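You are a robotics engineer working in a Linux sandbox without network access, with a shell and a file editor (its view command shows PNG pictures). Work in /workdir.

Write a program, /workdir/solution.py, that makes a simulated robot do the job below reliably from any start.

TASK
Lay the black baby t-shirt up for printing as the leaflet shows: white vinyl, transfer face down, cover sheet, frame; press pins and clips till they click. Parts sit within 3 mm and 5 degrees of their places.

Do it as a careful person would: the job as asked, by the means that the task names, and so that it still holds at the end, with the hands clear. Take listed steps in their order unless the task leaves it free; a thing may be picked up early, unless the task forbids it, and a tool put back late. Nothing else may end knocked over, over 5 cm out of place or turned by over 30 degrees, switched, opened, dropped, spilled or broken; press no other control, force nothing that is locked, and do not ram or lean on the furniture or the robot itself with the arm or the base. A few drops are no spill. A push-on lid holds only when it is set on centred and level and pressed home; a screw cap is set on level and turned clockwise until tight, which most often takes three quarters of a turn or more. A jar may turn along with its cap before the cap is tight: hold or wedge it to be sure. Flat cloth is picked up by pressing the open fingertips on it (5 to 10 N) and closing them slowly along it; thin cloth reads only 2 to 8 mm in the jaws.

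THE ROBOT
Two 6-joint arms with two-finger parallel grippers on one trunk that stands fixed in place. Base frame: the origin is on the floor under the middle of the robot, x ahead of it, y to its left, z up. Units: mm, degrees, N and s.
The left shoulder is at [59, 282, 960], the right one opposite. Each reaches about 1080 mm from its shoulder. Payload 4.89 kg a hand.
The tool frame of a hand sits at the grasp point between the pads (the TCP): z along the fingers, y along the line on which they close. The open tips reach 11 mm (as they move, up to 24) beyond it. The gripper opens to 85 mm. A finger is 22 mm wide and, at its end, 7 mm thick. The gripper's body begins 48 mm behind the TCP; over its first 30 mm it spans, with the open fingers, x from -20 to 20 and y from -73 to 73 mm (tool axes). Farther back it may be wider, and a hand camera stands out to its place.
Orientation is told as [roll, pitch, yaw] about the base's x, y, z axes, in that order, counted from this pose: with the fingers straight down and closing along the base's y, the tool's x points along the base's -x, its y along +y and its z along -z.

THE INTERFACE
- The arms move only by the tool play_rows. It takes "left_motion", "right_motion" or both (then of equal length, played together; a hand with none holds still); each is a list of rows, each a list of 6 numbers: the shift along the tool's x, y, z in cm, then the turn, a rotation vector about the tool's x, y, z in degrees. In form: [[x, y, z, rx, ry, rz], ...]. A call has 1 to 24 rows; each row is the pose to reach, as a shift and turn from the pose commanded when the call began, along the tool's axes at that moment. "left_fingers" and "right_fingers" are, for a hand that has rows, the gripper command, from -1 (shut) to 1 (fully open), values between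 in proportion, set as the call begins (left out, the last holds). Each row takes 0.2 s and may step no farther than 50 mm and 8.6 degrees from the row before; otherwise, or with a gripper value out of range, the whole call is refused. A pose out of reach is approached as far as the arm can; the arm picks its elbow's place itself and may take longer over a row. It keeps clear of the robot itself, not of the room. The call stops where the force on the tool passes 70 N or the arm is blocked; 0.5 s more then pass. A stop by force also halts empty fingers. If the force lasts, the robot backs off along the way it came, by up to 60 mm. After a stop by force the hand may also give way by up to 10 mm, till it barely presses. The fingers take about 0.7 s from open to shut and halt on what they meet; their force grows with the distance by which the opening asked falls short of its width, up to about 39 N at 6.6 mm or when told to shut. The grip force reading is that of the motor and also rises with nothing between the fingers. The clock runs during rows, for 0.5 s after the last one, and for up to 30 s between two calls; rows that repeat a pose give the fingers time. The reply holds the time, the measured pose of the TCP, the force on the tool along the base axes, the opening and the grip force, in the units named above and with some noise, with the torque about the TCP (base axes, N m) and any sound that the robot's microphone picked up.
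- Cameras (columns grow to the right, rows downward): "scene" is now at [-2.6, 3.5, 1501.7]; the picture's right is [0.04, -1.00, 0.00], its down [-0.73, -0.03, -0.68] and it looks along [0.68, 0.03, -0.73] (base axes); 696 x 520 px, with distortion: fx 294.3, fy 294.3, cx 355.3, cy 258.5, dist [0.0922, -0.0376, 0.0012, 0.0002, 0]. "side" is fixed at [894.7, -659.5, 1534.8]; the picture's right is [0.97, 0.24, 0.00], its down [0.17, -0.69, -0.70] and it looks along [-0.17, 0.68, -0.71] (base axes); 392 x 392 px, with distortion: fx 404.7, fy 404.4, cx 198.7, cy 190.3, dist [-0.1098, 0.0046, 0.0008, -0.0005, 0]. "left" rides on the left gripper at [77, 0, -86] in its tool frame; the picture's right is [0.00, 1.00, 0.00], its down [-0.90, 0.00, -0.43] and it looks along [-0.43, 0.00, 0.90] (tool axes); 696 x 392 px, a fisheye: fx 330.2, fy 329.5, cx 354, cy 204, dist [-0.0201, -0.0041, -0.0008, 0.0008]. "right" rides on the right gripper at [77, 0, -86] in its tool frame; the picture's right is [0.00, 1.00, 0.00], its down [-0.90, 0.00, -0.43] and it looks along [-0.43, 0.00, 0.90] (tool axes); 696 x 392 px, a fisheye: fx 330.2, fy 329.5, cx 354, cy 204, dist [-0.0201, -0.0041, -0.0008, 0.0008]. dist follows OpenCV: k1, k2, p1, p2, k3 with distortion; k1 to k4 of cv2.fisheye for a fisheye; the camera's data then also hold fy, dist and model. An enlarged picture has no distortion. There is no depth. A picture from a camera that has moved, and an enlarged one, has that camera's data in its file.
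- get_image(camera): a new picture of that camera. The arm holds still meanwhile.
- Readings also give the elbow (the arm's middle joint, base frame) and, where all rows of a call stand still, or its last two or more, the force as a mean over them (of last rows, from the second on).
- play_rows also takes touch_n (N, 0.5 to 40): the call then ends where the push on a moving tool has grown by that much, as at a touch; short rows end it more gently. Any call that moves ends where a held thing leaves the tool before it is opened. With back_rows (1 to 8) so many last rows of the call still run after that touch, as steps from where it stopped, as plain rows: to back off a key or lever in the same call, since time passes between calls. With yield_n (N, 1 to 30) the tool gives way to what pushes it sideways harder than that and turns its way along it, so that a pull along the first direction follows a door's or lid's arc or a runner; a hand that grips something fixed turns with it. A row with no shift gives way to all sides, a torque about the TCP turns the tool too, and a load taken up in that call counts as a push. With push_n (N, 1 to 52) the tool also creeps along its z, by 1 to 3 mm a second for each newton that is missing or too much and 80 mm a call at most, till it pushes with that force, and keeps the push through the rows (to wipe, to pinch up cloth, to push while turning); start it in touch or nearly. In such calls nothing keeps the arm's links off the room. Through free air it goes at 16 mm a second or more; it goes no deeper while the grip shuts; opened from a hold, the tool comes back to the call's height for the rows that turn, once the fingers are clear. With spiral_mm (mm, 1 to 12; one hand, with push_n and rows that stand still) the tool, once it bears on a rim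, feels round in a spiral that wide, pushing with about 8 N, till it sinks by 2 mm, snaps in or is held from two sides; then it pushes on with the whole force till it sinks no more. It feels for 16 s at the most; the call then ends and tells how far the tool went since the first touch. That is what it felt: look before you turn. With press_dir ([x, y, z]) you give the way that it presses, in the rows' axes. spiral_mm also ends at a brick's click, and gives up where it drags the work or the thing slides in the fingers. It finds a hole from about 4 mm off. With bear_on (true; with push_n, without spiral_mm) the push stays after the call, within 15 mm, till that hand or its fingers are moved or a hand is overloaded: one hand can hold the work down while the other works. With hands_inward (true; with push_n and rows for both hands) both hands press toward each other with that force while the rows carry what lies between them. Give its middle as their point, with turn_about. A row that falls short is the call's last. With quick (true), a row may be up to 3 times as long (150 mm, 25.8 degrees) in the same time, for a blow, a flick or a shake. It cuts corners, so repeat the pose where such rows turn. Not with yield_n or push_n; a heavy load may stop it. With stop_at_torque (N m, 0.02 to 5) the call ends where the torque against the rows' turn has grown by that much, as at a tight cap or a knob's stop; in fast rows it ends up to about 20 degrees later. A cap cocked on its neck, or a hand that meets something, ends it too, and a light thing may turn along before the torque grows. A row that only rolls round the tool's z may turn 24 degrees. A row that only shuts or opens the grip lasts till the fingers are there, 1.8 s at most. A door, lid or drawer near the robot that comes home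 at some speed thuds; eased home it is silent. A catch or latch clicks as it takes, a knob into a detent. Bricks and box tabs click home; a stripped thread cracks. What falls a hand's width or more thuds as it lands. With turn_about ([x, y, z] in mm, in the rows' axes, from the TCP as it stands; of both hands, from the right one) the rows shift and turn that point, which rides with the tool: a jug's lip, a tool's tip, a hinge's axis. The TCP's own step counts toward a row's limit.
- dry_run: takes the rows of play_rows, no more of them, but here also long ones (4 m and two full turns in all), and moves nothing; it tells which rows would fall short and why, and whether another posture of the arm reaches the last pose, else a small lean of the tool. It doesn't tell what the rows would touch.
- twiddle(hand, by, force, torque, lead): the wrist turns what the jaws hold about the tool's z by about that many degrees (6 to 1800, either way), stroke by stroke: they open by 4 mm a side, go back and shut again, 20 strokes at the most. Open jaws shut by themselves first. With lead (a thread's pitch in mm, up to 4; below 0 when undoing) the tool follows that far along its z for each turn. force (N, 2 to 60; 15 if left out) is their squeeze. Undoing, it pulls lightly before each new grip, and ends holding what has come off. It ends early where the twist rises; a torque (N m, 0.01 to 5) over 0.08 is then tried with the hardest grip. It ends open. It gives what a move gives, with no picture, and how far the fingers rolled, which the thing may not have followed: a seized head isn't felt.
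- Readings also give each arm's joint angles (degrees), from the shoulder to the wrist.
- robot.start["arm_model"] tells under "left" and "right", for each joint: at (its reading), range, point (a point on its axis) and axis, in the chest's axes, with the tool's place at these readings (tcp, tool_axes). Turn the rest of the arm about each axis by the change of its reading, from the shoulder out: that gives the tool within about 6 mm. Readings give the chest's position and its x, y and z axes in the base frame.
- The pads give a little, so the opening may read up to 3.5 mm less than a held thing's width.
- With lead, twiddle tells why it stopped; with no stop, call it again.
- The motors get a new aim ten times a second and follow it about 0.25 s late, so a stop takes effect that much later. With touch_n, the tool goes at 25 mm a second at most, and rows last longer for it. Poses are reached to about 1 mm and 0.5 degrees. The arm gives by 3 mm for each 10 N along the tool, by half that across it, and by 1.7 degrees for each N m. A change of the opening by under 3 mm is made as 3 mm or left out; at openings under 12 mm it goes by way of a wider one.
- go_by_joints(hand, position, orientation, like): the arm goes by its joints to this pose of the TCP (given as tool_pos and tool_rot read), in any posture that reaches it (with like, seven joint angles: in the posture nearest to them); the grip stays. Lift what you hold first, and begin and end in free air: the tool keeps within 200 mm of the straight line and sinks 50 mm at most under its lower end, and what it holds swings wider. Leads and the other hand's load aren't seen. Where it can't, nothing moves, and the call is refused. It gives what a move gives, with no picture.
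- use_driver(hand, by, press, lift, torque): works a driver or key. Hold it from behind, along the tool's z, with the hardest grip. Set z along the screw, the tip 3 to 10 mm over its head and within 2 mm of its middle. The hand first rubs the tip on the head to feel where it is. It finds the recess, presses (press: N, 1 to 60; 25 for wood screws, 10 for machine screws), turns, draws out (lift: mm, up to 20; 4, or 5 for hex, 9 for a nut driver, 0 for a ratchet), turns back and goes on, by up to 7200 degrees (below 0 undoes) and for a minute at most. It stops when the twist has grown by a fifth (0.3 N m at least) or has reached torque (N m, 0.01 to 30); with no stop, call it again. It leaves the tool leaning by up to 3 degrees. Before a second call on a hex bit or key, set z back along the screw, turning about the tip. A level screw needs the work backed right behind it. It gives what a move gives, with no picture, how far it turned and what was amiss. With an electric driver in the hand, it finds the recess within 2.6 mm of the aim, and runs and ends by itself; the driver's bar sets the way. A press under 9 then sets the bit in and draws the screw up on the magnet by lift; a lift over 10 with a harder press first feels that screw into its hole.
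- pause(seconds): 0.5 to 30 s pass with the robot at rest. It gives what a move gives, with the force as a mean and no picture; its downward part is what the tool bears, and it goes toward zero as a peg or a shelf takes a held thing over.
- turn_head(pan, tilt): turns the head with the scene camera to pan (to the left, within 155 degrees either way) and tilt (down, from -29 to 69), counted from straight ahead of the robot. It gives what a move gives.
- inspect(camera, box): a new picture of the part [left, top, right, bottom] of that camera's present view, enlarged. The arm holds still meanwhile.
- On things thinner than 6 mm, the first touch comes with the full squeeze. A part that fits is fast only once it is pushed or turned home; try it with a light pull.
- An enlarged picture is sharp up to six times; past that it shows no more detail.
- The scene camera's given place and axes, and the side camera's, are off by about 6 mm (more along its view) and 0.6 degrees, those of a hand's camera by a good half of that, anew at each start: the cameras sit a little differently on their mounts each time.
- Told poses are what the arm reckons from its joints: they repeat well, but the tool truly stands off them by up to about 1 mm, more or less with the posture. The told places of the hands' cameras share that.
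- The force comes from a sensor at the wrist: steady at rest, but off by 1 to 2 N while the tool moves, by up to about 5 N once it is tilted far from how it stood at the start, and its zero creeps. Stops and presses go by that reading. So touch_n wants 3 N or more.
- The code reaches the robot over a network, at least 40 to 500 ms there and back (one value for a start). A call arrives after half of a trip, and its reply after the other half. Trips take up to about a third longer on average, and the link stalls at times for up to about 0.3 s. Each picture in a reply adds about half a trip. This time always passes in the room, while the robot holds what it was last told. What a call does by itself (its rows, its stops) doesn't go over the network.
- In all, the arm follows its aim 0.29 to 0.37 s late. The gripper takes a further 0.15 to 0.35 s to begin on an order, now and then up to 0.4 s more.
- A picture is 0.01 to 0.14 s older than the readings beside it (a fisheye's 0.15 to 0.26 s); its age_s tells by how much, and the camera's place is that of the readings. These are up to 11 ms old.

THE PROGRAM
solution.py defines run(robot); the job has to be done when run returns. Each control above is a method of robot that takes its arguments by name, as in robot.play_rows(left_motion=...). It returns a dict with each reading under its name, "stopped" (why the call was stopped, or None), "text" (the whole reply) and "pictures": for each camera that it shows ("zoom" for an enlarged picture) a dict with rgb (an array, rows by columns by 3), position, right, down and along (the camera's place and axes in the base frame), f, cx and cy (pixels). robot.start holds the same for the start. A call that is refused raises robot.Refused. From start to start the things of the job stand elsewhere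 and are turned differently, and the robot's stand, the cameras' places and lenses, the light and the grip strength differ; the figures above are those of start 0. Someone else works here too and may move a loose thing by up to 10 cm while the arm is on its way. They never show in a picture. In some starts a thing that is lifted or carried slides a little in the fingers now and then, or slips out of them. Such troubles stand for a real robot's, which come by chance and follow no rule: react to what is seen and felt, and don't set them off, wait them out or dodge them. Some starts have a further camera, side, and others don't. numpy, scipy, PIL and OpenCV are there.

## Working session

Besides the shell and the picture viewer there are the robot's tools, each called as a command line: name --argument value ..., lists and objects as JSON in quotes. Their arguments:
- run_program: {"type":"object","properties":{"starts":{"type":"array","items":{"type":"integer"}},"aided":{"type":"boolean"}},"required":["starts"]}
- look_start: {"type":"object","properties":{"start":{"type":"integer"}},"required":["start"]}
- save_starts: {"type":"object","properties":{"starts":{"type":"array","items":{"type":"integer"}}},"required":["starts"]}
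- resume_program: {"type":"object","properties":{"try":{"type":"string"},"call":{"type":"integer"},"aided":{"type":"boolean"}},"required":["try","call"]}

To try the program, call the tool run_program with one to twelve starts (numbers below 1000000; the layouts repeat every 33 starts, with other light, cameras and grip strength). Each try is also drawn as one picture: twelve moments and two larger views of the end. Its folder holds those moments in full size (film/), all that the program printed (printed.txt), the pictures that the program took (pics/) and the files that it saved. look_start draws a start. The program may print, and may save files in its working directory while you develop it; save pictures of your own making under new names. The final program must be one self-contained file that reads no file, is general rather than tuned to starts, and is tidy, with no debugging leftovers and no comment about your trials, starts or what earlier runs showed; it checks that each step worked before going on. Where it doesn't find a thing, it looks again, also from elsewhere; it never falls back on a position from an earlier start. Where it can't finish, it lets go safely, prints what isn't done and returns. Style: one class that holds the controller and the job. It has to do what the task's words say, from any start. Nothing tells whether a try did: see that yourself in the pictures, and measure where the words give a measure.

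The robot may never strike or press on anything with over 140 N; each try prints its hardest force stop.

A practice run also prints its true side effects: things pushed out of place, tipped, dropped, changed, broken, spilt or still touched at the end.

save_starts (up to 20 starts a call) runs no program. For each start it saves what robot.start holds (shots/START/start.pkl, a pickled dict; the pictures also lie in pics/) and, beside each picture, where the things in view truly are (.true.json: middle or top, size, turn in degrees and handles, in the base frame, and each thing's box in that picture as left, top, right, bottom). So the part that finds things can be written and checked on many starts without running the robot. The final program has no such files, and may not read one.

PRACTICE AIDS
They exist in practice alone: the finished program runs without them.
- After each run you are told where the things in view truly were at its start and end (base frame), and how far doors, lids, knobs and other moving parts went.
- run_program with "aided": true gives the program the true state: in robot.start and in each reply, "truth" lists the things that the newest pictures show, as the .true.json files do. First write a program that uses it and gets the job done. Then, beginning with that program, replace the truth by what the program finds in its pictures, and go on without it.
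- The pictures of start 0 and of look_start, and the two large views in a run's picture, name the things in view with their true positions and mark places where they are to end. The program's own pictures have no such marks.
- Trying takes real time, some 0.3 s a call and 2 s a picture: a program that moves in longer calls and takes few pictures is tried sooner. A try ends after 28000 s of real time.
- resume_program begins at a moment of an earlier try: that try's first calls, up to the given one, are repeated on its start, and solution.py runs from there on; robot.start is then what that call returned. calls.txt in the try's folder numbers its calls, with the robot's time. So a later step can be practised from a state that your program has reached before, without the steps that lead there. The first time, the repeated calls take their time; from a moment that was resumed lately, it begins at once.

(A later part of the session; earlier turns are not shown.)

```bash
cd /workdir && cat src/30_move.py src/40_see.py
```

```text
    # ------------------------------------------------------------------ moving

    def tool(self, hand):
        """The measured pose of a hand."""
        result = np.eye(4)
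        result[:3, :3] = Rotation.from_euler("xyz", self.state[hand + "_tool_rot"], degrees=True).as_matrix()
        result[:3, 3] = self.state[hand + "_tool_pos"]
        return result @ self.DOWN

    def opening(self, hand):
        return max(self.state[hand + "_width"], 0.0)

    def force(self, hand):
        return np.array(self.state[hand + "_wrist_force"])

    def note(self, reply):
        self.state.update(reply)
        self.heard += " " + reply["text"]
        return reply

    def rows(self, hand, poses, opening=None, **options):
        """One call through these poses; returns why it stopped, if it did."""
        back = np.linalg.inv(self.tool(hand))
        rows = [(self.twist(back @ pose) * [0.1, 0.1, 0.1, 1, 1, 1]).tolist() for pose in poses]
        options[hand + "_motion"] = rows
        if opening is not None:
            options[hand + "_fingers"] = float(np.clip(opening / 42.5 - 1, -1, 1))
        stopped = self.note(self.robot.play_rows(**options))["stopped"]
        held = self.held
        if held and held["hand"] == hand and ("left the tool" in (stopped or "") or not self.gripping(held["hold"])):
            self.held = None
            self.say("dropped at", self.show(self.tool(hand) @ held["pose"]))
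            raise self.Astray(f"the {held['name']} left the fingers")
        return stopped

    def set_fingers(self, hand, opening):
        self.rows(hand, [self.tool(hand)], opening)
        return self.opening(hand)

    def follow(self, hand, path, opening=None):
        """Runs along a finely stepped path, easing in and out; returns why it stopped, if it did."""
        pieces = np.array_split(np.asarray(path), int(np.ceil(len(path) / 36)))
        for piece in pieces:
            count = len(piece)
            picks = sorted({0, count - 1, max(count - 2, 0), *range(0, count, 2)})
            stopped = self.rows(hand, [piece[i] for i in picks] + [piece[-1]] * 2, opening)
            opening = None
            if stopped:
                return stopped
        return None

    def line(self, hand, goal, opening=None, step=12.0):
        return self.follow(hand, self.blend(self.tool(hand), goal, step=step), opening)

    def settle(self, hand, goal, within=0.5):
        """Comes to a nearby pose and corrects what the joints' friction leaves over."""
        for _ in range(4):
            error = self.twist(np.linalg.inv(self.tool(hand)) @ goal)
            aside = np.linalg.norm((goal[:3, 3] - self.tool(hand)[:3, 3]) * [1, 1, 0.5])
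            if aside < within and np.linalg.norm(error[3:]) < 0.7 * within:
                return None
            stopped = self.line(hand, goal, step=6.0)
            if stopped:
                return stopped
            within *= 1.2
        return None

    def feel(self, hand, goal, force=4.0, step=1.5):
        """Creeps toward a pose till something is touched; returns why it stopped, if it did."""
        path = self.blend(self.tool(hand), goal, step=step)
        for piece in np.array_split(path, int(np.ceil(len(path) / 22))):
            stopped = self.rows(hand, list(piece) + [piece[-1]], touch_n=force)
            if stopped:
                return stopped
        return None

    def wiggle(self, hand, goal, force):
        """Creeps down to a pose in small circles, to get past an edge; returns why it stopped, if it did."""
        drop = self.tool(hand)[2, 3] - goal[2, 3]
        turns = np.arange(1, 24) * np.pi / 4
        heights = np.maximum(drop - 0.3 * np.arange(1, 24), 0)
        path = [self.shifted(goal, (1.4 * np.cos(turn), 1.4 * np.sin(turn), height)) for turn, height in zip(turns, heights)]
        return self.rows(hand, path + [self.raised(goal, heights[-1])], touch_n=force)

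    def load(self, name, pose):
        """Balls that fill a thing at a pose in the tool frame."""
        balls = self.filling(name, 25.0)
        return np.c_[self.apply(pose, balls[:, :3]), balls[:, 3]]

    def route(self, hand, start, goal, opening, load=None, without=()):
        """A free path between two poses that are clear of the table's things, or None."""
        bulk = (opening, self.clutter(*without), load)
        if self.room(hand, [goal], *bulk)[0] < 0:
            return None
        path = self.open_route(hand, start, goal, bulk)
        if path is None:
            first, last = self.gate(hand, start, bulk), self.gate(hand, goal, bulk)
            path = self.open_route(hand, first, last, bulk)
            if path is not None:
                path = np.concatenate([self.blend(start, first), path, self.blend(last, goal)])
        return path

    def gate(self, hand, pose, bulk):
        """The roomiest pose that a short, straight move from a pose reaches."""
        shifts = np.array([(0, 0, 0), (0, 0, 50)] + [(far * np.cos(angle), far * np.sin(angle), up) for far in (50, 110)
                                                      for angle in np.radians(range(0, 360, 45)) for up in (0, 40)])
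        ways = [self.shifted(pose, share * shift) for shift in shifts for share in np.linspace(0, 1, 7)]
        gaps = self.room(hand, ways, *bulk).reshape(len(shifts), -1)
        merits = np.minimum(gaps[:, -1], 35) - 0.03 * np.linalg.norm(shifts, axis=1)
        return self.shifted(pose, shifts[np.where(gaps.min(1) > min(gaps[0, 0] - 1, 6), merits, -np.inf).argmax()])

    def open_route(self, hand, start, goal, bulk):
        """The first of some plain paths that leaves the hand and its load enough room, or None."""
        def placed(position, turned):
            result = turned.copy()
            result[:3, 3] = position
            return result

        ends = self.room(hand, [start, goal], *bulk)
        here, there = start[:3, 3], goal[:3, 3]
        high = max(here[2], there[2])
        middle = (here + there) / 2
        centre = middle if self.table is None else self.apply(self.table, (-130, 40 * self.SIDE[hand], 0))
        hubs = [(*middle[:2], high), (*centre[:2], high), (*centre[:2], high + 70),
                (*((centre + middle) / 2)[:2], high + 30), (600, 200 * self.SIDE[hand], 1040)]
        plans = [[], [placed(there, start)], [placed(here, goal)]]
        plans += [[placed((*here[:2], z), start), placed((*there[:2], z), goal)] for z in (high, high + 35)]
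        plans += [[placed(hub, start), placed(hub, goal)] for hub in hubs]
        for hub in hubs[1:] if bulk[2] is None else ():
            plans.append([placed(hub, self.tool_pose(hub, self.yaw_of(pose @ self.DOWN))) for pose in (start, goal)])
        best = (min(6.0, ends.min() - 1.5), None)
        for stops, long_way in itertools.product(plans, (False, True)):
            poses = [start, *stops, goal]
            turns = [abs((self.yaw_of(b @ self.DOWN) - self.yaw_of(a @ self.DOWN) + 180) % 360 - 180)
                     for a, b in zip(poses, poses[1:])]
            path = np.concatenate([self.blend(a, b, long_way and i == np.argmax(turns))
                                   for i, (a, b) in enumerate(zip(poses, poses[1:]))])
            spare, roll, _, _ = self.arm(hand, path)
            if np.abs(np.diff(np.r_[self.arm(hand, start[None])[1], roll])).max() > 90 or spare.min() < -3:
                continue
            gap = self.room(hand, path, *bulk)
            astray = np.cumprod(gap <= -100).astype(bool) & (ends[0] <= -100)
            least = gap[~astray].min(initial=100)
            if least > max(best[0], -20):
                best = (least + 1, path)
                if least > min(14.0, ends.min() - 1.5):
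                    break
        return best[1]

    def travel(self, hand, goal, opening=None):
        """Takes a hand through free air to a pose, with the other out of its way."""
        if goal[0, 3] > 480:
            self.park(self.HANDS[1 - self.HANDS.index(hand)])
        load = self.load(self.held["name"], self.held["pose"]) if self.held and self.held["hand"] == hand else None
        for _ in range(3):
            path = self.route(hand, self.tool(hand), goal, max(self.opening(hand), opening or 0.0), load)
            if path is None:
                raise self.Setback(f"there is no free way for the {hand} hand")
            if self.follow(hand, path, opening):
                raise self.Setback(f"the {hand} hand was stopped on its way")
            if np.linalg.norm(self.tool(hand)[:3, 3] - goal[:3, 3]) < 4:
                return
        raise self.Setback(f"the {hand} hand does not get to its place")

    def rise(self, hand, height):
        """Lifts a hand straight up."""
        goal = self.raised(self.tool(hand), height)
        if self.line(hand, goal):
            self.line(hand, goal)

    def park(self, hand):
        rest = self.tool_pose((420, 400 * self.SIDE[hand], 1040), 0)
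        if np.linalg.norm(self.tool(hand)[:3, 3] - rest[:3, 3]) > 20:
            self.travel(hand, rest)

    # ------------------------------------------------------------------ pictures

    def picture(self, hand, points=None):
        """An enlarged picture from a hand's camera that takes in these points, or its whole view."""
        box = [0, 0, 696, 392]
        if points is not None:
            lens = self.lenses[hand]
            rays = self.apply(np.linalg.inv(self.tool(hand) @ self.LENS @ self.lens_error[hand]), points)
            aside = np.maximum(np.hypot(rays[:, 0], rays[:, 1]), 1e-6)
            pixels = rays[:, :2] * (lens["f"] * np.arctan2(aside, rays[:, 2]) / aside)[:, None]
            pixels += [lens["cx"], lens["cy"]]
            middle = np.clip((pixels.min(0) + pixels.max(0)) / 2, [60, 20], [636, 372])
            half = max(np.abs(pixels - middle).max(), 58)
            wide = min(half, 250)
            middle[0] = np.clip(middle[0], wide, 696 - wide)
            high = min(half, middle[1], 392 - middle[1])
            box = [int(v) for v in (*(middle - [wide, high]), *(middle + [wide, high]))]
        view = self.enlarged(hand, box)
        told = view["told"]
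        told[:3, 3] = self.tool(hand)[:3, 3] + told[:3, :3] @ self.LENS[:3, :3].T @ self.LENS[:3, 3]
        view["fingers"] = self.finger_mask(view, self.tool(hand), self.opening(hand))
        return view

    def enlarged(self, camera, box):
        shot = self.robot.inspect(camera=camera, box=box)["pictures"]["zoom"]
        told = self.pose(shot["position"])
        told[:3, :3] = Rotation.from_matrix(np.array([shot["right"], shot["down"], shot["along"]]).T).as_matrix()
        return dict(hand=camera, told=told, f=shot["f"], centre=np.array([shot["cx"], shot["cy"]]),
                    tones=self.tones(shot["rgb"]), fingers=np.zeros(shot["rgb"].shape[:2], np.uint8))

    @staticmethod
    def tones(rgb):
        logs = np.log(cv2.GaussianBlur(np.asarray(rgb, np.float32), (0, 0), 0.8) + 4)
        return np.dstack([logs[..., 0] - logs[..., 1], logs[..., 2] - logs[..., 1], logs.mean(2)])

    def camera(self, view):
        return view["told"] @ self.lens_error[view["hand"]]

    def project(self, view, points, camera=None):
        """Pixels and depths of points."""
        camera = self.camera(view) if camera is None else camera
        rays = (points - camera[:3, 3]) @ camera[:3, :3]
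        depth = np.maximum(rays[..., 2], 1.0)
        return rays[..., :2] / depth[..., None] * view["f"] + view["centre"], depth

    def sample(self, view, points):
        """Tones at a 2-D array of points, and which of them the picture shows."""
        pixels = self.project(view, points)[0].astype(np.float32)
        size = np.array(view["tones"].shape[1::-1])
        inside = np.all((pixels > 2) & (pixels < size - 3), axis=-1)
        pixels = np.clip(pixels, -9, 2000)
        tones = cv2.remap(view["tones"], pixels[..., 0], pixels[..., 1], cv2.INTER_LINEAR)
        hidden = cv2.remap(view["fingers"], pixels[..., 0], pixels[..., 1], cv2.INTER_NEAREST)
        return tones, inside & (hidden == 0)

    def finger_mask(self, view, tool, opening):
        """Where the hand's own gripper covers the picture."""
        mask = np.zeros(view["tones"].shape[:2], np.uint8)
        balls = self.gripper(opening)
        balls = balls[(balls[:, 0] < 50) & (balls[:, 2] > -100)]
        camera = self.camera(view)
        ring = np.linspace(0, 2 * np.pi, 12, endpoint=False)
        for centre, radius in zip(self.apply(tool, balls[:, :3]), balls[:, 3] + 1.8):
            ray = (centre - camera[:3, 3]) / np.linalg.norm(centre - camera[:3, 3])
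            first = np.cross(ray, camera[:3, 0])
            first /= np.linalg.norm(first)
            rim = centre + radius * (np.outer(np.cos(ring), first) + np.outer(np.sin(ring), np.cross(ray, first)))
            cv2.fillConvexPoly(mask, np.clip(self.project(view, rim)[0], -9000, 9000).astype(np.int32), 1)
        return mask

    @staticmethod
    def screened(eye, points, solids):
        """Which points lie behind one of the solids, seen from the eye."""
        solids = np.reshape(solids, (-1, 16))
        turns, half = solids[:, :9].reshape(-1, 3, 3), solids[:, None, 12:15]
        start = (eye - solids[:, None, 9:12]) @ turns
        way = (points - eye) @ turns + 1e-9
        near, far = (-half - start) / way, (half - start) / way
        enter, leave = np.minimum(near, far).max(2), np.maximum(near, far).min(2)
        return np.any((enter < leave - 0.002) & (enter < 0.99) & (leave > 0), axis=0)

    @staticmethod
    def shadowed(eye, grid, solids):
        """The same for a level grid of points."""
        mask = np.zeros(grid.shape[:2], np.uint8)
        origin, step = grid[0, 0], grid[0, 1, 0] - grid[0, 0, 0]
        for row in solids:
            corners = (list(itertools.product((-1, 1), repeat=3)) * row[12:15]) @ row[:9].reshape(3, 3).T + row[9:12]
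            if corners[:, 2].max() > origin[2] - 2 and corners[:, 2].min() < eye[2]:
                drop = eye[2] - np.clip(corners[:, 2:], origin[2], eye[2] - 10)
                cast = eye[:2] + (corners[:, :2] - eye[:2]) * (eye[2] - origin[2]) / drop
                cv2.fillConvexPoly(mask, cv2.convexHull(np.round((cast - origin[:2]) / step).astype(np.int32)), 1)
        return mask > 0

    def plan_view(self, views, middle, half, step, screens=()):
        """The pictures redrawn from above on a level plane: points, tones and what is seen."""
        xs, ys = (np.arange(-int(h / step), int(h / step) + 1) * step for h in np.broadcast_to(half, 2))
        grid = np.dstack([*np.meshgrid(xs, ys), np.zeros((len(ys), len(xs)))]) + middle
        tones = np.zeros(grid.shape, np.float32)
        best = np.zeros(grid.shape[:2])
        for view in views:
            colours, seen = self.sample(view, grid)
            eye = self.camera(view)[:3, 3]
            seen &= ~self.shadowed(eye, grid, screens)
            worth = seen * view["f"] / np.linalg.norm(grid - eye, axis=2) ** 3
            better = worth > best
            tones[better] = (colours - self.wood_tone(view))[better]
            best = np.maximum(best, worth)
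        return grid, tones, best > 0

    def wood_tone(self, view):
        """The table's tone in a picture, which stands for its light and colour cast."""
        if "wood" not in view:
            tones = view["tones"][::6, ::6].reshape(-1, 3)
            known = self.wood.get(view["hand"])
            view["wood"] = (self.commonest(tones, self.WOOD, (0.2, 0.12, 0.08, 0.05)) if known is None
                            else self.commonest(tones, known, (0.1, 0.05, 0.05)))
        return view["wood"]

    @staticmethod
    def commonest(tones, tone, widths):
        """The commonest tone whose hue lies near a given one."""
        for width in widths:
            near = np.linalg.norm(tones[:, :2] - tone[:2], axis=1) < width
            if near.mean() > 0.03:
                tone = np.r_[np.median(tones[near, :2], axis=0), np.percentile(tones[near, 2], 60)]
        return np.array(tone)

    def coloured(self, tones, *names):
        """Where the nearest of the known colours is one of those named."""
        known = np.array(list(self.COLOURS.values()), np.float32)
        distance = np.sum(((tones[..., None, :] - known) * np.float32([1, 1, 0.35])) ** 2, axis=-1)
        return np.isin(distance.argmin(-1), [list(self.COLOURS).index(name) for name in names])

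    def match(self, grid, evidence, patches, yaws):
        """The level pose at which patches (weight, box), drawn in turn, agree best with the evidence."""
        step = grid[0, 1, 0] - grid[0, 0, 0]
        corners = [np.array([(x0, y0), (x1, y0), (x1, y1), (x0, y1)], float) for _, (x0, x1, y0, y1) in patches]
        pad = int(np.linalg.norm(np.vstack(corners), axis=1).max() / step) + 2
        padded = np.pad(evidence.astype(np.float32), pad)
        best = (-np.inf, None)
        for yaw in yaws:
            stencil = np.zeros((2 * pad + 1, 2 * pad + 1), np.float32)
            turn = self.level(0, 0, 0, yaw)[:2, :2]
            for (weight, _), points in zip(patches, corners):
                cv2.fillConvexPoly(stencil, np.round((points @ turn.T / step + pad) * 16).astype(np.int32),
                                   weight, shift=4)
            _, score, _, (column, row) = cv2.minMaxLoc(cv2.matchTemplate(padded, stencil, cv2.TM_CCORR))
            score /= np.abs(stencil).sum()
            if score > best[0]:
                best = (score, self.level(*grid[row, column], yaw))
        return best

    @staticmethod
    @functools.cache
    def rim(plates, holes, step):
        """Points (x, y, outward x, outward y) on the outline of joined plates and their holes."""
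        points = []
        for x0, x1, y0, y1 in plates:
            xs = np.linspace(x0 + 1.2, x1 - 1.2, int((x1 - x0) / step) + 1)
            ys = np.linspace(y0 + 1.2, y1 - 1.2, int((y1 - y0) / step) + 1)
            points += [(x, y, 0, out) for x in xs for y, out in ((y0, -1), (y1, 1))]
            points += [(x, y, out, 0) for y in ys for x, out in ((x0, -1), (x1, 1))]
        points = [(x, y, nx, ny) for x, y, nx, ny in points
                  if not any(x0 < x + nx < x1 and y0 < y + ny < y1 for x0, x1, y0, y1 in plates)]
        ring = np.linspace(0, 2 * np.pi, 20, endpoint=False)
        points += [(x + r * np.cos(a), y + r * np.sin(a), -np.cos(a), -np.sin(a)) for x, y, r in holes for a in ring]
        return np.array(points, float)

    @classmethod
    def plate_edges(cls, eye, plates, holes, bottom, top, step=2.5):
        """Rows (point, outward, along) on the outline that plates show to an eye."""
        x, y, nx, ny = cls.rim(tuple(plates), tuple(holes), step).T
        facing = (eye[0] - x) * nx + (eye[1] - y) * ny > 0
        return np.c_[x, y, np.where(facing, bottom, top), nx, ny, 0 * x, -ny, nx, 0 * x]

    @classmethod
    def tab_edges(cls, eye, tab):
        """The same for the upright of a tab."""
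        x, y, turn, width, gauge, top = tab
        frame = cls.level(x, y, 0, turn)
        own_eye = cls.apply(np.linalg.inv(frame), eye)
        back = -np.sign(own_eye[1]) * gauge / 2
        rows = [(at, back, top, 0, 0, 1, 1, 0, 0) for at in np.arange(1 - width / 2, width / 2, 2)]
        rows += [(s * width / 2, back if s * own_eye[0] > width / 2 else -back, z, s, 0, 0, 0, 0, 1)
                 for s in (-1, 1) for z in np.arange(7, top, 2)]
        rows = np.array(rows).reshape(-1, 3, 3) @ frame[:3, :3].T
        return rows.reshape(-1, 9) + np.r_[frame[:3, 3], np.zeros(6)]

    @staticmethod
    def turned_edges(eye, profile):
        """The same for a round part with a profile of (height, radius)."""
        up = np.array([0, 0, 1.0])
        sight = eye - up * profile[-1][0] / 2
        sight /= np.linalg.norm(sight)
        side = np.cross(up, sight) / np.hypot(*sight[:2])
        rows = []
        for (z0, r0), (z1, r1) in zip(profile, profile[1:]):
            count = int((z1 - z0) * np.hypot(*sight[:2]))
            for share, s in itertools.product((np.arange(count) + 0.5) / max(count, 1), (-1, 1)):
                along = s * (r1 - r0) * side + (z1 - z0) * up
                rows.append(np.r_[s * (r0 + share * (r1 - r0)) * side + (z0 + share * (z1 - z0)) * up,
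                                  s * side, along / np.linalg.norm(along)])
        for (z, radius), end in ((profile[0], -1), (profile[-1], 1)):
            for angle in np.linspace(0.3, np.pi - 0.3, int(2.5 * radius)):
                radial = np.cos(angle) * side - np.sign(end * sight[2]) * np.sin(angle) * np.cross(side, up)
                along = np.cross(up, radial)
                outward = np.cross(sight, along)
                outward *= np.sign(outward @ (radial + end * up)) / np.linalg.norm(outward)
                rows.append(np.r_[radius * radial + z * up, outward, along])
        return np.array(rows)

    @staticmethod
    def collar_edges(eye, profile):
        """The same for the near half of each step in such a profile."""
        toward = np.arctan2(eye[1], eye[0]) + np.linspace(-1.2, 1.2, 15)
        ring = np.c_[np.cos(toward), np.sin(toward), 0 * toward]
        return np.vstack([np.c_[max(r0, r1) * ring + (0, 0, z0), np.tile((0, 0, np.sign(r0 - r1)), (len(ring), 1)),
                                np.cross((0, 0, 1), ring)]
                          for (z0, r0), (z1, r1) in zip(profile, profile[1:]) if z0 == z1])

    def outline(self, name, eye):
        """The edges by which a thing's pose is measured, seen from an eye in the thing's frame."""
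        kind = self.kind(name)
        if kind in self.ROUND:
            return self.turned_edges(eye, self.ROUND[kind])
        if kind == "platen":
            return np.vstack([self.plate_edges(eye, [self.PLATEN], [], -12.0, 0.0, 4.0),
                              self.plate_edges(eye, [], [(x, y, 4.0) for x, y in self.PIN_HOLES], 0.0, 0.0)])
        if kind == "block":
            return np.vstack([self.plate_edges(eye, [self.BLOCK[:4]], [], *self.BLOCK[4:]),
                              self.plate_edges(eye, [], self.BLOCK_HOLES, self.BLOCK[5], self.BLOCK[5])])
        part = self.FLAT[kind]
        edges = np.vstack([self.plate_edges(eye, part["plates"], part["holes"], 0.0, part["thick"])]
                          + [self.tab_edges(eye, tab) for tab in part["tabs"]])
        if kind == "pad" and self.held and self.held["name"] == name:
            across = self.held["hold"].grip[:3, 1]
            edges[:, :3] -= self.PAD_SQUASH * np.outer((edges[:, :3] - (*part["tabs"][0][:2], 0)) @ across, across)
        return edges

    def trace(self, view, name, pose, window, screens):
        """Seeks each edge point along its normal: own points, pixels found, their normals and strengths."""
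        eye = self.camera(view)[:3, 3]
        edges = self.outline(name, self.apply(np.linalg.inv(pose), eye))
        own = edges[:, :3]
        points = self.apply(pose, own)
        outward, along = edges[:, 3:6] @ pose[:3, :3].T, edges[:, 6:] @ pose[:3, :3].T
        pixel = np.median(np.linalg.norm(points - eye, axis=1)) / view["f"]
        step = max(0.6 * pixel, window / 30)
        offsets = np.arange(-int(window / step) - 3, int(window / step) + 4) * step
        strip = points[:, None] + offsets[None, :, None] * outward[:, None]
        samples = [self.sample(view, strip + side * along[:, None]) for side in (-0.5, 0, 0.5)]
        tones = np.mean([tones for tones, _ in samples], axis=0)
        tones *= [1, 1, 0 if self.kind(name) in self.ROUND else 0.5]
        seen = samples[1][1].all(1) & ~self.screened(eye, points, screens)
        if self.kind(name) in self.FLAT:
            seen &= ~self.screened(eye, points, self.shape(name, pose)[len(self.FLAT[name]["plates"]):])
        slope = np.linalg.norm(tones[:, 3:] + tones[:, 2:-1] - tones[:, 1:-2] - tones[:, :-3], axis=2) / 2
        places = offsets[1:-2] + step / 2
        peak = (slope[:, 1:-1] >= slope[:, :-2]) & (slope[:, 1:-1] >= slope[:, 2:])
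        worth = peak * np.sqrt(slope[:, 1:-1]) * np.exp(-0.7 * (places[1:-1] / window) ** 2)
        index, each = worth.argmax(1) + 1, np.arange(len(own))
        before, strength, after = slope[each, index - 1], slope[each, index], slope[each, index + 1]
        fine = np.clip(0.5 * (after - before) / np.maximum(2 * strength - before - after, 1e-6), -0.5, 0.5)
        found = points + (places[index] + fine * step)[:, None] * outward
        pixels = self.project(view, found)[0]
        tangent = self.project(view, found + along)[0] - pixels
        normals = tangent[:, ::-1] * [1, -1] / np.maximum(np.linalg.norm(tangent, axis=1), 1e-9)[:, None]
        strength = np.clip((strength - 0.02) / 0.04, 0, 1) * peak.any(1)
        return own[seen], pixels[seen], normals[seen], strength[seen]

    def fit(self, views, name, pose, doubt, windows=(5, 3, 1.5, 1), screens=(), axes=None, calibrate=False):
        """Fits a thing's edges to pictures, from a pose with this doubt about each of its six freedoms.

        These are counted in the given axes, else in level ones at the thing's middle. Returns the
        pose and the share of the edges in view that lie where it puts them. With calibrate, the
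        error of the camera's mount is fitted too.
        """
        hand = views[0]["hand"]
        doubt = np.r_[doubt, [4, 4, 5, 0.4, 0.4, 0.4] if calibrate else []]
        axes = self.level(*self.middle(name, pose)) if axes is None else axes
        first, change = np.linalg.inv(axes) @ pose, np.zeros(len(doubt))
        if calibrate:
            change[6:] = self.twist(self.lens_error[hand])
        share = 0.0
        for window in windows:
            traces = [self.trace(view, name, pose, window, screens) for view in views]
            strength = np.concatenate([trace[3] for trace in traces])
            if strength.sum() < 12:
                return pose, 0.0

            def misfit(values):
                placed, errors = axes @ self.pose(values[:3], values[3:6]) @ first, []
                for view, (own, pixels, normals, _) in zip(views, traces):
                    camera = view["told"] @ self.pose(values[6:9], values[9:]) if calibrate else None
                    at, depth = self.project(view, self.apply(placed, own), camera)
                    errors.append(np.sum((at - pixels) * normals, axis=1) * depth / view["f"])
                return np.concatenate(errors)

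            errors = misfit(change)
            slopes = np.stack([(misfit(change + 0.01 * unit) - errors) / 0.01 for unit in np.eye(len(doubt))], 1)
            move = np.zeros(len(doubt))
            for scale in np.geomspace(window / 2, max(window / 8, 0.2), 8):
                weight = strength / (1 + ((errors + slopes @ move) / scale) ** 2) ** 2
                normal = slopes.T @ (slopes * weight[:, None]) + np.diag(doubt ** -2.0)
                move = np.linalg.solve(normal, -slopes.T @ (weight * errors) - change / doubt ** 2)
            change += move
            pose = axes @ self.pose(change[:3], change[3:6]) @ first
            if calibrate:
                self.lens_error[hand] = self.pose(change[6:9], change[9:])
            pixel = max(np.linalg.norm(self.camera(v)[:3, 3] - pose[:3, 3]) / v["f"] for v in views)
            share = float(np.mean((np.abs(misfit(change)) < max(0.5, 0.8 * pixel)) & (strength > 0.3)))
        return pose, share
```

```bash
cd /workdir && cat src/50_find.py src/55_spot.py
```

```text
    # ------------------------------------------------------------------ finding the workplace

    def viewpoints(self, hand, points, distances, asides=((-14, 0), (2, 0)), leans=(-25, -10, 5, 20), rolls=(0,)):
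        """Free tool poses whose camera faces the points, and the share of the points that each sees."""
        target = points.mean(0)
        heading = np.degrees(np.arctan2(target[1] - 420 * self.SIDE[hand], target[0] - 60))
        poses = []
        for yaw, lean, roll, distance, (down, right) in itertools.product(
                range(-90, 91, 30), leans, rolls, distances, asides):
            pose = self.tool_pose((0, 0, 0), heading + yaw, lean, roll)
            camera = pose @ self.LENS
            ray = camera[:3, :3] @ np.r_[np.tan(np.radians([right, down])), 1]
            poses.append(self.shifted(pose, target - distance * ray / np.linalg.norm(ray) - camera[:3, 3]))
        poses = np.array(poses)
        poses = poses[poses[:, 2, 3] > self.table[2, 3] + 115]
        poses = poses[self.room(hand, poses, 85.0) > 12]
        balls = self.gripper(85.0)
        balls = balls[(balls[:, 0] < 50) & (balls[:, 3] > 3)]
        centres = self.apply(np.linalg.inv(self.LENS), balls[:, :3])
        screens = np.vstack([self.furniture, self.shape("platen", self.things["platen"])[:1]])
        shares = []
        for camera in poses @ self.LENS:
            rays = self.apply(np.linalg.inv(camera), points)
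            rays /= np.linalg.norm(rays, axis=1, keepdims=True)
            covered = np.sum(centres ** 2, 1) - (rays @ centres.T) ** 2 < (balls[:, 3] + 3) ** 2
            inside = (rays[:, 2] > 0.66) & (rays[:, 1] > -0.62)
            shares.append(np.mean(inside & ~covered.any(1) & ~self.screened(camera[:3, 3], points, screens)))
        return poses, np.array(shares)

    def look(self, points, hands=HANDS, distance=260.0, unlike=()):
        """A picture of the points from as straight above as a hand gets, and not from near earlier ones."""
        options = []
        for hand in hands:
            poses, shares = self.viewpoints(hand, points, (distance, distance * 1.25))
            for pose, share in zip(poses, shares):
                eye = (pose @ self.LENS)[:3, 3]
                sight = eye - points.mean(0)
                slant = np.degrees(np.arctan2(np.hypot(*sight[:2]), sight[2]))
                way = self.twist(np.linalg.inv(self.tool(hand)) @ pose)
                cost = 150 * (1 - share) + slant + 0.1 * np.linalg.norm(sight)
                cost += 0.02 * np.linalg.norm(way[:3]) + 0.04 * np.linalg.norm(way[3:])
                cost += sum(max(0.0, 130 - np.linalg.norm(eye - view["told"][:3, 3])) for view in unlike)
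                options.append((cost, hand, pose))
        for _, hand, pose in sorted(options, key=lambda option: option[0])[:12]:
            if self.route(hand, self.tool(hand), pose, 85.0) is not None:
                self.travel(hand, pose, 85.0)
                return self.picture(hand, points)
        raise self.Setback("there is no place to look from")

    def patch(self, pose, box, count=5):
        """A grid of points over a box (x0, x1, y0, y1) in a pose's frame."""
        xs, ys = np.meshgrid(np.linspace(*box[:2], count), np.linspace(*box[2:], count))
        return self.apply(pose, np.c_[xs.ravel(), ys.ravel(), np.zeros(count ** 2)])

    @staticmethod
    def grown(box, by):
        return (box[0] - by, box[1] + by, box[2] - by, box[3] + by)

    def spot_platen(self, view):
        """The rough pose of the platen in a wide picture, or None."""
        view["wood"] = np.zeros(3)
        grid, tones, seen = self.plan_view([view], (800, 0, self.TABLE_HEIGHT + self.PLATEN_HEIGHT), (330, 420), 3.0)
        tones -= self.commonest(tones[seen], self.WOOD, (0.25, 0.15, 0.1, 0.06))
        evidence = seen * (1.0 * self.coloured(tones, "platen", "shirt") - self.coloured(tones, "table", "shade"))
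        score, platen = self.match(grid, evidence, [(-1, self.grown(self.PLATEN, 28)), (1, self.PLATEN)],
                                   range(-135, -44, 3))
        if score < 0.6:
            return None
        return self.fit([view], "platen", platen, [8, 8, 0.1, 0.1, 0.1, 4], (10, 7, 5))[0]

    def set_platen(self, platen):
        """Notes the platen's pose and, from it, that of the table to which it is fixed."""
        self.things["platen"] = platen
        table = platen @ self.level(*self.TABLE_FROM_PLATEN)
        table[2, 3] = platen[2, 3] - self.PLATEN_HEIGHT
        self.set_table(table)

    def find_workplace(self):
        """Looks over the room with the head, the hands held aside, then measures the platen with each hand."""
        for hand in self.HANDS:
            self.line(hand, self.raised(self.tool(hand), max(0.0, 1050 - self.tool(hand)[2, 3])), 85.0)
            self.park(hand)
        for pan, tilt in ((0, 45), (-12, 52), (12, 38), (0, 58)):
            self.note(self.robot.turn_head(pan=pan, tilt=tilt))
            platen = self.spot_platen(self.enlarged("scene", [168, 80, 528, 440]))
            if platen is not None:
                self.set_platen(platen)
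                if all(self.calibrate(hand) for hand in ("right", "left")):
                    return
                for hand in self.HANDS:
                    self.park(hand)
        raise self.Setback("the platen was not found")

    def calibration_poses(self, hand, count=7):
        """Views of the platen that between them tell the most about the camera's mount."""
        corners = self.patch(self.things["platen"], self.grown(self.PLATEN, 6), 3)
        poses, shares = self.viewpoints(hand, corners, (215, 300), ((-14, 0), (-8, 18), (-8, -18)),
                                        (-28, -8, 12, 28), (-18, 0, 18))
        poses = poses[shares >= min(0.99, np.sort(shares)[-3 * count])]
        slopes = []
        for camera in poses @ self.LENS:
            rays = self.apply(np.linalg.inv(camera), corners)
            rows = []
            for ray, corner in zip(rays, corners - corners.mean(0)):
                for aside in np.linalg.svd(ray[None])[2][1:]:
                    outer = camera[:3, :3] @ aside
                    rows.append(np.r_[outer, np.cross(corner, outer)[2] / 57.3, aside, np.cross(ray, aside) / 57.3])
            slopes.append(np.array(rows).T @ np.array(rows))
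        known = np.diag(np.array([20, 20, 20, 5, 4, 4, 5, 0.4, 0.4, 0.4]) ** -2.0)
        chosen = []
        for _ in range(count):
            gains = np.linalg.slogdet(known + np.array(slopes))[1]
            gains[chosen] = -np.inf
            chosen.append(int(gains.argmax()))
            known = known + slopes[chosen[-1]]
        return sorted(poses[chosen], key=lambda pose: self.yaw_of(pose @ self.DOWN))

    def calibrate(self, hand):
        """Measures the platen as this arm reckons it, together with the error of its camera's mount."""
        rough = self.things["platen"]
        views = []
        for pose in self.calibration_poses(hand):
            if self.route(hand, self.tool(hand), pose, 85.0) is not None:
                self.travel(hand, pose, 85.0)
                views.append(self.picture(hand, self.patch(rough, self.grown(self.PLATEN, 25))))
        self.wood[hand] = np.median([self.wood_tone(view) for view in views], axis=0)
        rough = self.level(*rough[:3, 3], self.yaw_of(rough))
        grid, tones, seen = self.plan_view(views, rough[:3, 3], 190, 2.0)
        evidence = seen * (2.0 * self.coloured(tones, "platen", "shirt") - 1)
        rough = self.match(grid, evidence, [(-1, self.grown(self.PLATEN, 15)), (1, self.PLATEN)],
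                           self.yaw_of(rough) + np.arange(-4, 5, 2))[1]
        platen, share = self.fit(views, "platen", rough, [15, 15, 4, 0.05, 0.05, 4], (10, 7, 4, 3, 2, 1.2, 1.2),
                                 calibrate=True)
        self.say('calibrated', hand, round(share, 2), platen[:3, 3])
        if share < 0.6 or len(views) < 4:
            return False
        self.platen[hand] = self.level(*platen[:3, 3], self.yaw_of(platen))
        self.set_platen(self.platen[hand])
        return True

    def survey(self, unlike=()):
        """Pictures of the whole table top."""
        regions = [("left", (-300, -20, 20, 349)), ("left", (-20, 260, 60, 349)), ("left", (-300, -120, -150, 150)),
                   ("right", (-60, 166, -150, 150)), ("right", (-60, 166, -349, -60)), ("right", (-300, -20, -349, -20))]
        return [self.look(self.patch(self.table, box), (hand,), 310.0, unlike) for hand, box in regions]

    # ------------------------------------------------------------------ finding the parts

    def screens(self, *without, margin=0.0):
        """The solids that may hide a thing: the furniture and all other things."""
        rows = self.clutter(*without)
        rows[:, 12:15] += margin
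        return np.vstack([self.furniture, rows])

    def table_plan(self, views, near, span, step, screens, height=0.0):
        """A plan view of the table's top round a point, or of all of it."""
        middle = self.table[:3, 3] if near is None else np.r_[near[:2], self.table[2, 3]]
        grid, tones, seen = self.plan_view(views, middle + (0, 0, height), self.TABLE_HALF if near is None else span,
                                           step, screens)
        inside = np.abs(self.apply(np.linalg.inv(self.table), grid)[..., :2]) < np.subtract(self.TABLE_HALF, 2)
        return grid, tones, seen & inside.all(2)

    def colour_evidence(self, name, tones):
        """1 where tones have a flat part's colour, else -1."""
        return np.float32(2 * self.coloured(tones, "red" if name == "pad" else name) - 1)

    def flat_guesses(self, name, views, near, screens, height):
        """How well a flat part's shape in its colour matches a plan view, and the poses that this suggests."""
        grid, tones, seen = self.table_plan(views, near, 230, 2.0, screens, height)
        part = self.FLAT[name]
        plates = part["plates"] if name == "frame" else part["plates"][:1]
        patches = [(-1, self.grown(plate, 8)) for plate in plates] + [(1, plate) for plate in plates]
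        if name in ("vinyl", "transfer"):
            patches.append((0, (-35, 35, -35, 35)))
        if name == "shirt":
            patches = [(weight, self.grown(self.CLOTH, by)) for weight, by in ((-1, 16), (0, 8), (1, 0))]
        middle = np.mean([box[2:] for _, box in patches])
        centred = [(weight, np.subtract(box, [0, 0, middle, middle])) for weight, box in patches]
        score, rough = self.match(grid, seen * self.colour_evidence(name, tones), centred, range(0, 180, 3))
        turns = {"shirt": (0, 90, 180, 270), "frame": (0,)}.get(name, (0, 180))
        return score, [rough @ self.level(0, 0, 0, turn) @ self.level(0, -middle, 0) for turn in turns]

    def best_views(self, views, pose, count):
        """The pictures that show the place of a flat part best."""
        around = self.patch(pose, (-105, 105, -105, 105))[None]
        return sorted(views, key=lambda view: -self.sample(view, around)[1].mean() ** 2 * view["f"]
                      / np.linalg.norm(view["told"][:3, 3] - pose[:3, 3]) ** 2)[:count]

    def spot_flat(self, name, views, near=None):
        """The pose of a flat part that lies on the table, or None."""
        screens, height = self.screens(name), 7.0 if name == "shirt" else 1.0
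        score, guesses = self.flat_guesses(name, views, near, screens, height)
        if score < 0.3:
            return None
        views = self.best_views(views, guesses[0], 1)
        fits = [self.fit(views, name, self.raised(guess, -height), [3, 3, 0.5, 0.02, 0.02, 2], (4.5, 3, 2, 1.5), screens)
                for guess in guesses]
        pose, share = max(fits, key=lambda fit: fit[1] + self.tab_seen(name, views[0], fit[0]))
        return pose if share > (0.2 if name == "shirt" else 0.4) else None

    def seek_flat(self, name, views, near=None):
        """The pose of a flat part that may lie aslant and on other things, or None."""
        score, guesses = max((self.flat_guesses(name, [view], near, self.furniture, height)
                              for view in views for height in (5.0, 35.0)), key=lambda guess: guess[0])
        if score < 0.25:
            return None
        views = self.best_views(views, guesses[0], 3)
        stains = [dict(view, tones=self.colour_evidence(name, view["tones"] - self.wood_tone(view))) for view in views]
        fits = [self.fit(views, name, self.sift(stains, name, guess), [3, 3, 3, 3, 3, 2], (5, 3, 2, 1.2, 1), self.furniture)
                for guess in guesses]
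        pose, share = max(fits, key=lambda fit: fit[1] + np.mean([self.tab_seen(name, view, fit[0]) for view in views]))
        self.say("seek", name, round(score, 2), [round(fit[1], 2) for fit in fits], self.show(pose))
        if self.tilt_of(pose) < 1.5 and pose[2, 3] < self.table[2, 3] + 1.5:
            pose = self.level(*pose[:2, 3], self.table[2, 3], self.yaw_of(pose))
        return pose if share > 0.35 else None

    def sift(self, stains, name, pose):
        """Narrows random poses round a rough one down to where a flat part's outline encloses its colour."""
        part = self.FLAT[name]
        rim = self.rim(part["plates"], (), 7.0)
        offsets = np.array([-7, -2.5, 2.5, 7])
        points = (rim[:, None, :2] + offsets[:, None] * rim[:, None, 2:]).reshape(-1, 2)
        points, signs = np.c_[points, np.full(len(points), part["thick"])], np.tile(-np.sign(offsets), len(rim))
        random = np.random.default_rng(0)
        mean, spread = np.zeros(6), np.diag([10, 10, 16, 11, 11, 6.0]) ** 2
        for _ in range(14):
            moves = random.multivariate_normal(mean, spread, 300)
            turns = Rotation.from_rotvec(moves[:, 3:], degrees=True).as_matrix()
            placed = self.apply(pose, points @ turns.transpose(0, 2, 1) + moves[:, None, :3])
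            scores = sum(np.prod(self.sample(stain, placed), axis=0) @ signs for stain in stains)
            scores -= np.maximum(self.table[2, 3] - 4 - placed[..., 2], 0).sum(1)
            best = moves[np.argsort(-scores)[:30]]
            mean, spread = best.mean(0), 0.7 * np.cov(best.T) + 0.3 * spread
        return pose @ self.pose(mean[:3], mean[3:])

    def tab_seen(self, name, view, pose):
        """How well a picture bears out the tab's place: by its hue, or by the edges of the shirt's board."""
        if name == "shirt":
            own, pixels, normals, strength = self.trace(view, name, pose, 2.0, ())
            error = np.abs(np.sum((self.project(view, self.apply(pose, own))[0] - pixels) * normals, axis=1))
            jutting = (np.abs(own[:, 0]) > 64) | (own[:, 1] > 96)
            return np.sum(strength[jutting] * (error[jutting] < 2)) / max(jutting.sum(), 1)
        x, y, turn, width, _, top = self.FLAT[name]["tabs"][0]
        across, up = np.meshgrid(np.linspace(-0.4, 0.4, 5) * width, np.linspace(0.1, 0.8, 4) * top)
        tones, seen = self.sample(view, self.apply(pose @ self.level(x, y, 0, turn), np.dstack([across, 0 * up, up])))
        hue = np.array(self.COLOURS["red" if name == "pad" else name][:2])
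        return np.mean(np.where(seen, (tones - self.wood_tone(view))[..., :2] @ hue > 0.4 * hue @ hue, 0.5))

    def spot_block(self, views):
        """The pose of the wooden pin block, by its two dark holes, or None."""
        screens = self.screens("block", margin=3.0)
        best = (0.3, None)
        for view in views:
            grid, tones, seen = self.table_plan([view], None, None, 1.5, screens, self.BLOCK[5])
            dark = cv2.morphologyEx(tones[..., 2], cv2.MORPH_BLACKHAT, np.ones((9, 9), np.uint8))
            count, _, stats, centres = cv2.connectedComponentsWithStats(np.uint8(seen & (dark > 0.5)))
            holes = [grid[0, 0] + 1.5 * np.r_[centres[i], 0] for i in range(1, count)
                     if stats[i, 4] > 6 and stats[i, 2:4].max() < 10]
            for one, other in itertools.combinations(holes, 2):
                if abs(np.linalg.norm(one - other) - 2 * self.BLOCK_HOLES[1][0]) < 4:
                    rough = self.level(*(one + other)[:2] / 2, self.table[2, 3],
                                       np.degrees(np.arctan2(*(one - other)[1::-1])))
                    pose, share = self.fit([view], "block", rough, [2, 2, 0.5, 0.02, 0.02, 3], (3, 1.5), screens)
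                    best = max(best, (share, pose), key=lambda option: option[0])
        return best[1]

    def sighted(self, view, point, height):
        """The point at a height that lies before a point of the table in a picture."""
        eye = self.camera(view)[:3, 3]
        return point + (eye - point) * height / (eye[2] - point[2])

    def lying_pin(self, middle, heading):
        """The pose of a pin that rests on its collar and its tip."""
        return self.level(*middle[:2], self.table[2, 3], heading) @ self.resting("pin")

    @staticmethod
    def likeness(kind, tones):
        """How much tones are like a clip's red or a pin's bare metal."""
        return tones[..., 0] / 0.7 if kind == "clip" else (tones[..., 1] - tones[..., 0] / 2) / 0.22

    def pin_scores(self, view, poses, screens):
        """For each of some like poses of a pin, the share of its outline that is an edge with calm beyond it."""
        eye = self.camera(view)[:3, 3]
        middle = poses[len(poses) // 2]
        own_eye = self.apply(np.linalg.inv(middle), eye)
        edges = np.vstack([self.outline("pin", own_eye), self.collar_edges(own_eye, self.ROUND["pin"])])
        edges = edges[~self.screened(eye, self.apply(middle, edges[:, :3]), screens)]
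        if len(edges) < 30:
            return np.zeros(len(poses))
        samples = []
        for offset in (-0.3, 0.3, 0.9, 1.5):
            points = np.einsum("nij,kj->nki", poses[:, :3, :3], edges[:, :3] + offset * edges[:, 3:6])
            samples.append(self.sample(view, points + poses[:, None, :3, 3]))
        edge, beyond = (np.linalg.norm(samples[i][0] - samples[i + 1][0], axis=2) for i in (0, 2))
        seen = samples[0][1] & samples[3][1]
        return np.sum(seen * (edge - beyond) / (edge + beyond + 0.04), axis=1) / np.maximum(seen.sum(1), 60)

    def fit_pin(self, view, pose, screens):
        """Fits a lying pin to a picture; returns its pose and its score."""
        lying = self.resting("pin")
        for spans, counts in (((4.2, 3, 6), (13, 13, 9)), ((0.8, 0.6, 1.6), (7, 7, 7))):
            moves = [self.level(along, aside, 0, turn) for along, aside, turn in itertools.product(
                *[np.linspace(-span, span, count) for span, count in zip(spans, counts)])]
            poses = pose @ np.linalg.inv(lying) @ np.array(moves) @ lying
            scores = self.pin_scores(view, poses, screens)
            pose = poses[scores.argmax()]
        return pose, scores.max()

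    def collar_seen(self, view, pose):
        """How much more the pin's look changes along it at its collar than at the like place near its tip."""
        eye = self.apply(np.linalg.inv(pose), self.camera(view)[:3, 3])
        side = np.array([-eye[1], eye[0], 0]) / np.hypot(*eye[:2])
        aside, along = np.meshgrid(np.arange(-6.5, 6.6, 0.5), np.arange(7.5, 19.6, 0.5))
        changes = []
        for station in (along, self.PIN_LENGTH - along):
            tones, seen = self.sample(view, self.apply(pose, aside[..., None] * side + station[..., None] * [0, 0, 1]))
            tones = cv2.blur(tones, (3, 1))
            changes.append(np.mean(np.linalg.norm(tones[2:] - tones[:-2], axis=2) * seen[2:] * seen[:-2]))
        return changes[0] / (changes[1] + 0.002)

    def spot_small(self, kind, view, without, near=None, span=60):
        """Pins or clips on the table in one picture, as (merit, pose)."""
        screens = self.screens(*without, margin=1.5)
        grid, tones, seen = self.table_plan([view], near, span, 1.0, screens)
        like = np.float32(self.likeness(kind, tones))
        if kind == "pin":
            like = cv2.morphologyEx(like * seen, cv2.MORPH_TOPHAT, np.ones((21, 21), np.uint8))
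        evidence = seen * np.clip(4 * like - 2, -1, 1)
        heat = cv2.GaussianBlur(np.float32(evidence > 0), (0, 0), 4)
        found = []
        for _ in range(8):
            _, peak, _, (column, row) = cv2.minMaxLoc(heat)
            if peak < 0.35:
                break
            part = np.s_[max(row - 42, 0):row + 43, max(column - 42, 0):column + 43]
            cv2.circle(heat, (column, row), 14, 0, -1)
            if kind == "clip":
                rough = self.level(*self.sighted(view, grid[row, column], self.CLIP_HEIGHT / 2)[:2], self.table[2, 3])
                pose, merit = self.fit([view], kind, rough, [5, 5, 0.05, 0.02, 0.02, 0.02], (5, 3, 1.5, 1), screens)
                found += [(merit * peak, pose)] * bool(merit > 0.4)
                continue
            merit, rough = self.match(grid[part], evidence[part], self.PIN_PATCHES, range(0, 180, 4))
            core = np.abs(self.apply(np.linalg.inv(rough), grid)[..., :2] / (22, 2.5)).max(2) < 1
            heat[cv2.dilate(np.uint8(core), np.ones((11, 11))) > 0] = 0
            if merit > 0.55 and evidence[core].mean() > 0.3:
                middle = self.sighted(view, rough[:3, 3], 6.5)
                fits = [self.fit_pin(view, self.lying_pin(middle, self.yaw_of(rough) + turn), screens) for turn in (0, 180)]
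                found.append((merit, max(fits, key=lambda fit: fit[1] * self.collar_seen(view, fit[0]))[0]))
        return found

    def middle(self, name, pose):
        """The middle of a thing."""
        kind = self.kind(name)
        if kind in self.ROUND:
            return self.apply(pose, (0, 0, self.ROUND[kind][-1][0] / 2))
        return self.apply(pose, (0, np.mean(self.FLAT[kind]["plates"][0][2:]) if kind in ("pad", "shirt") else 0, 0))

    def take_stock(self, views):
        """Finds every part that isn't laid yet; returns the names of those not found."""
        loose = [name for name in self.PARTS if name not in self.laid]
        for name in loose + ["block"]:
            self.things.pop(name, None)
        for name in [name for name in loose if name in self.FLAT]:
            pose = self.spot_flat(name, views)
            if pose is not None:
                self.things[name] = pose
        for kind in ("clip", "pin"):
            found = sorted((item for view in views for item in self.spot_small(kind, view, ())), key=lambda item: -item[0])
            names, taken = [name for name in loose if self.kind(name) == kind], []
            for _, pose in found:
                middle = self.middle(kind, pose)
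                if names and all(np.linalg.norm(middle - other) > 12 for other in taken):
                    taken.append(middle)
                    self.things[names.pop(0)] = pose
        block = self.spot_block(views)
        if block is not None:
            self.things["block"] = block
        return [name for name in loose if name not in self.things]
```

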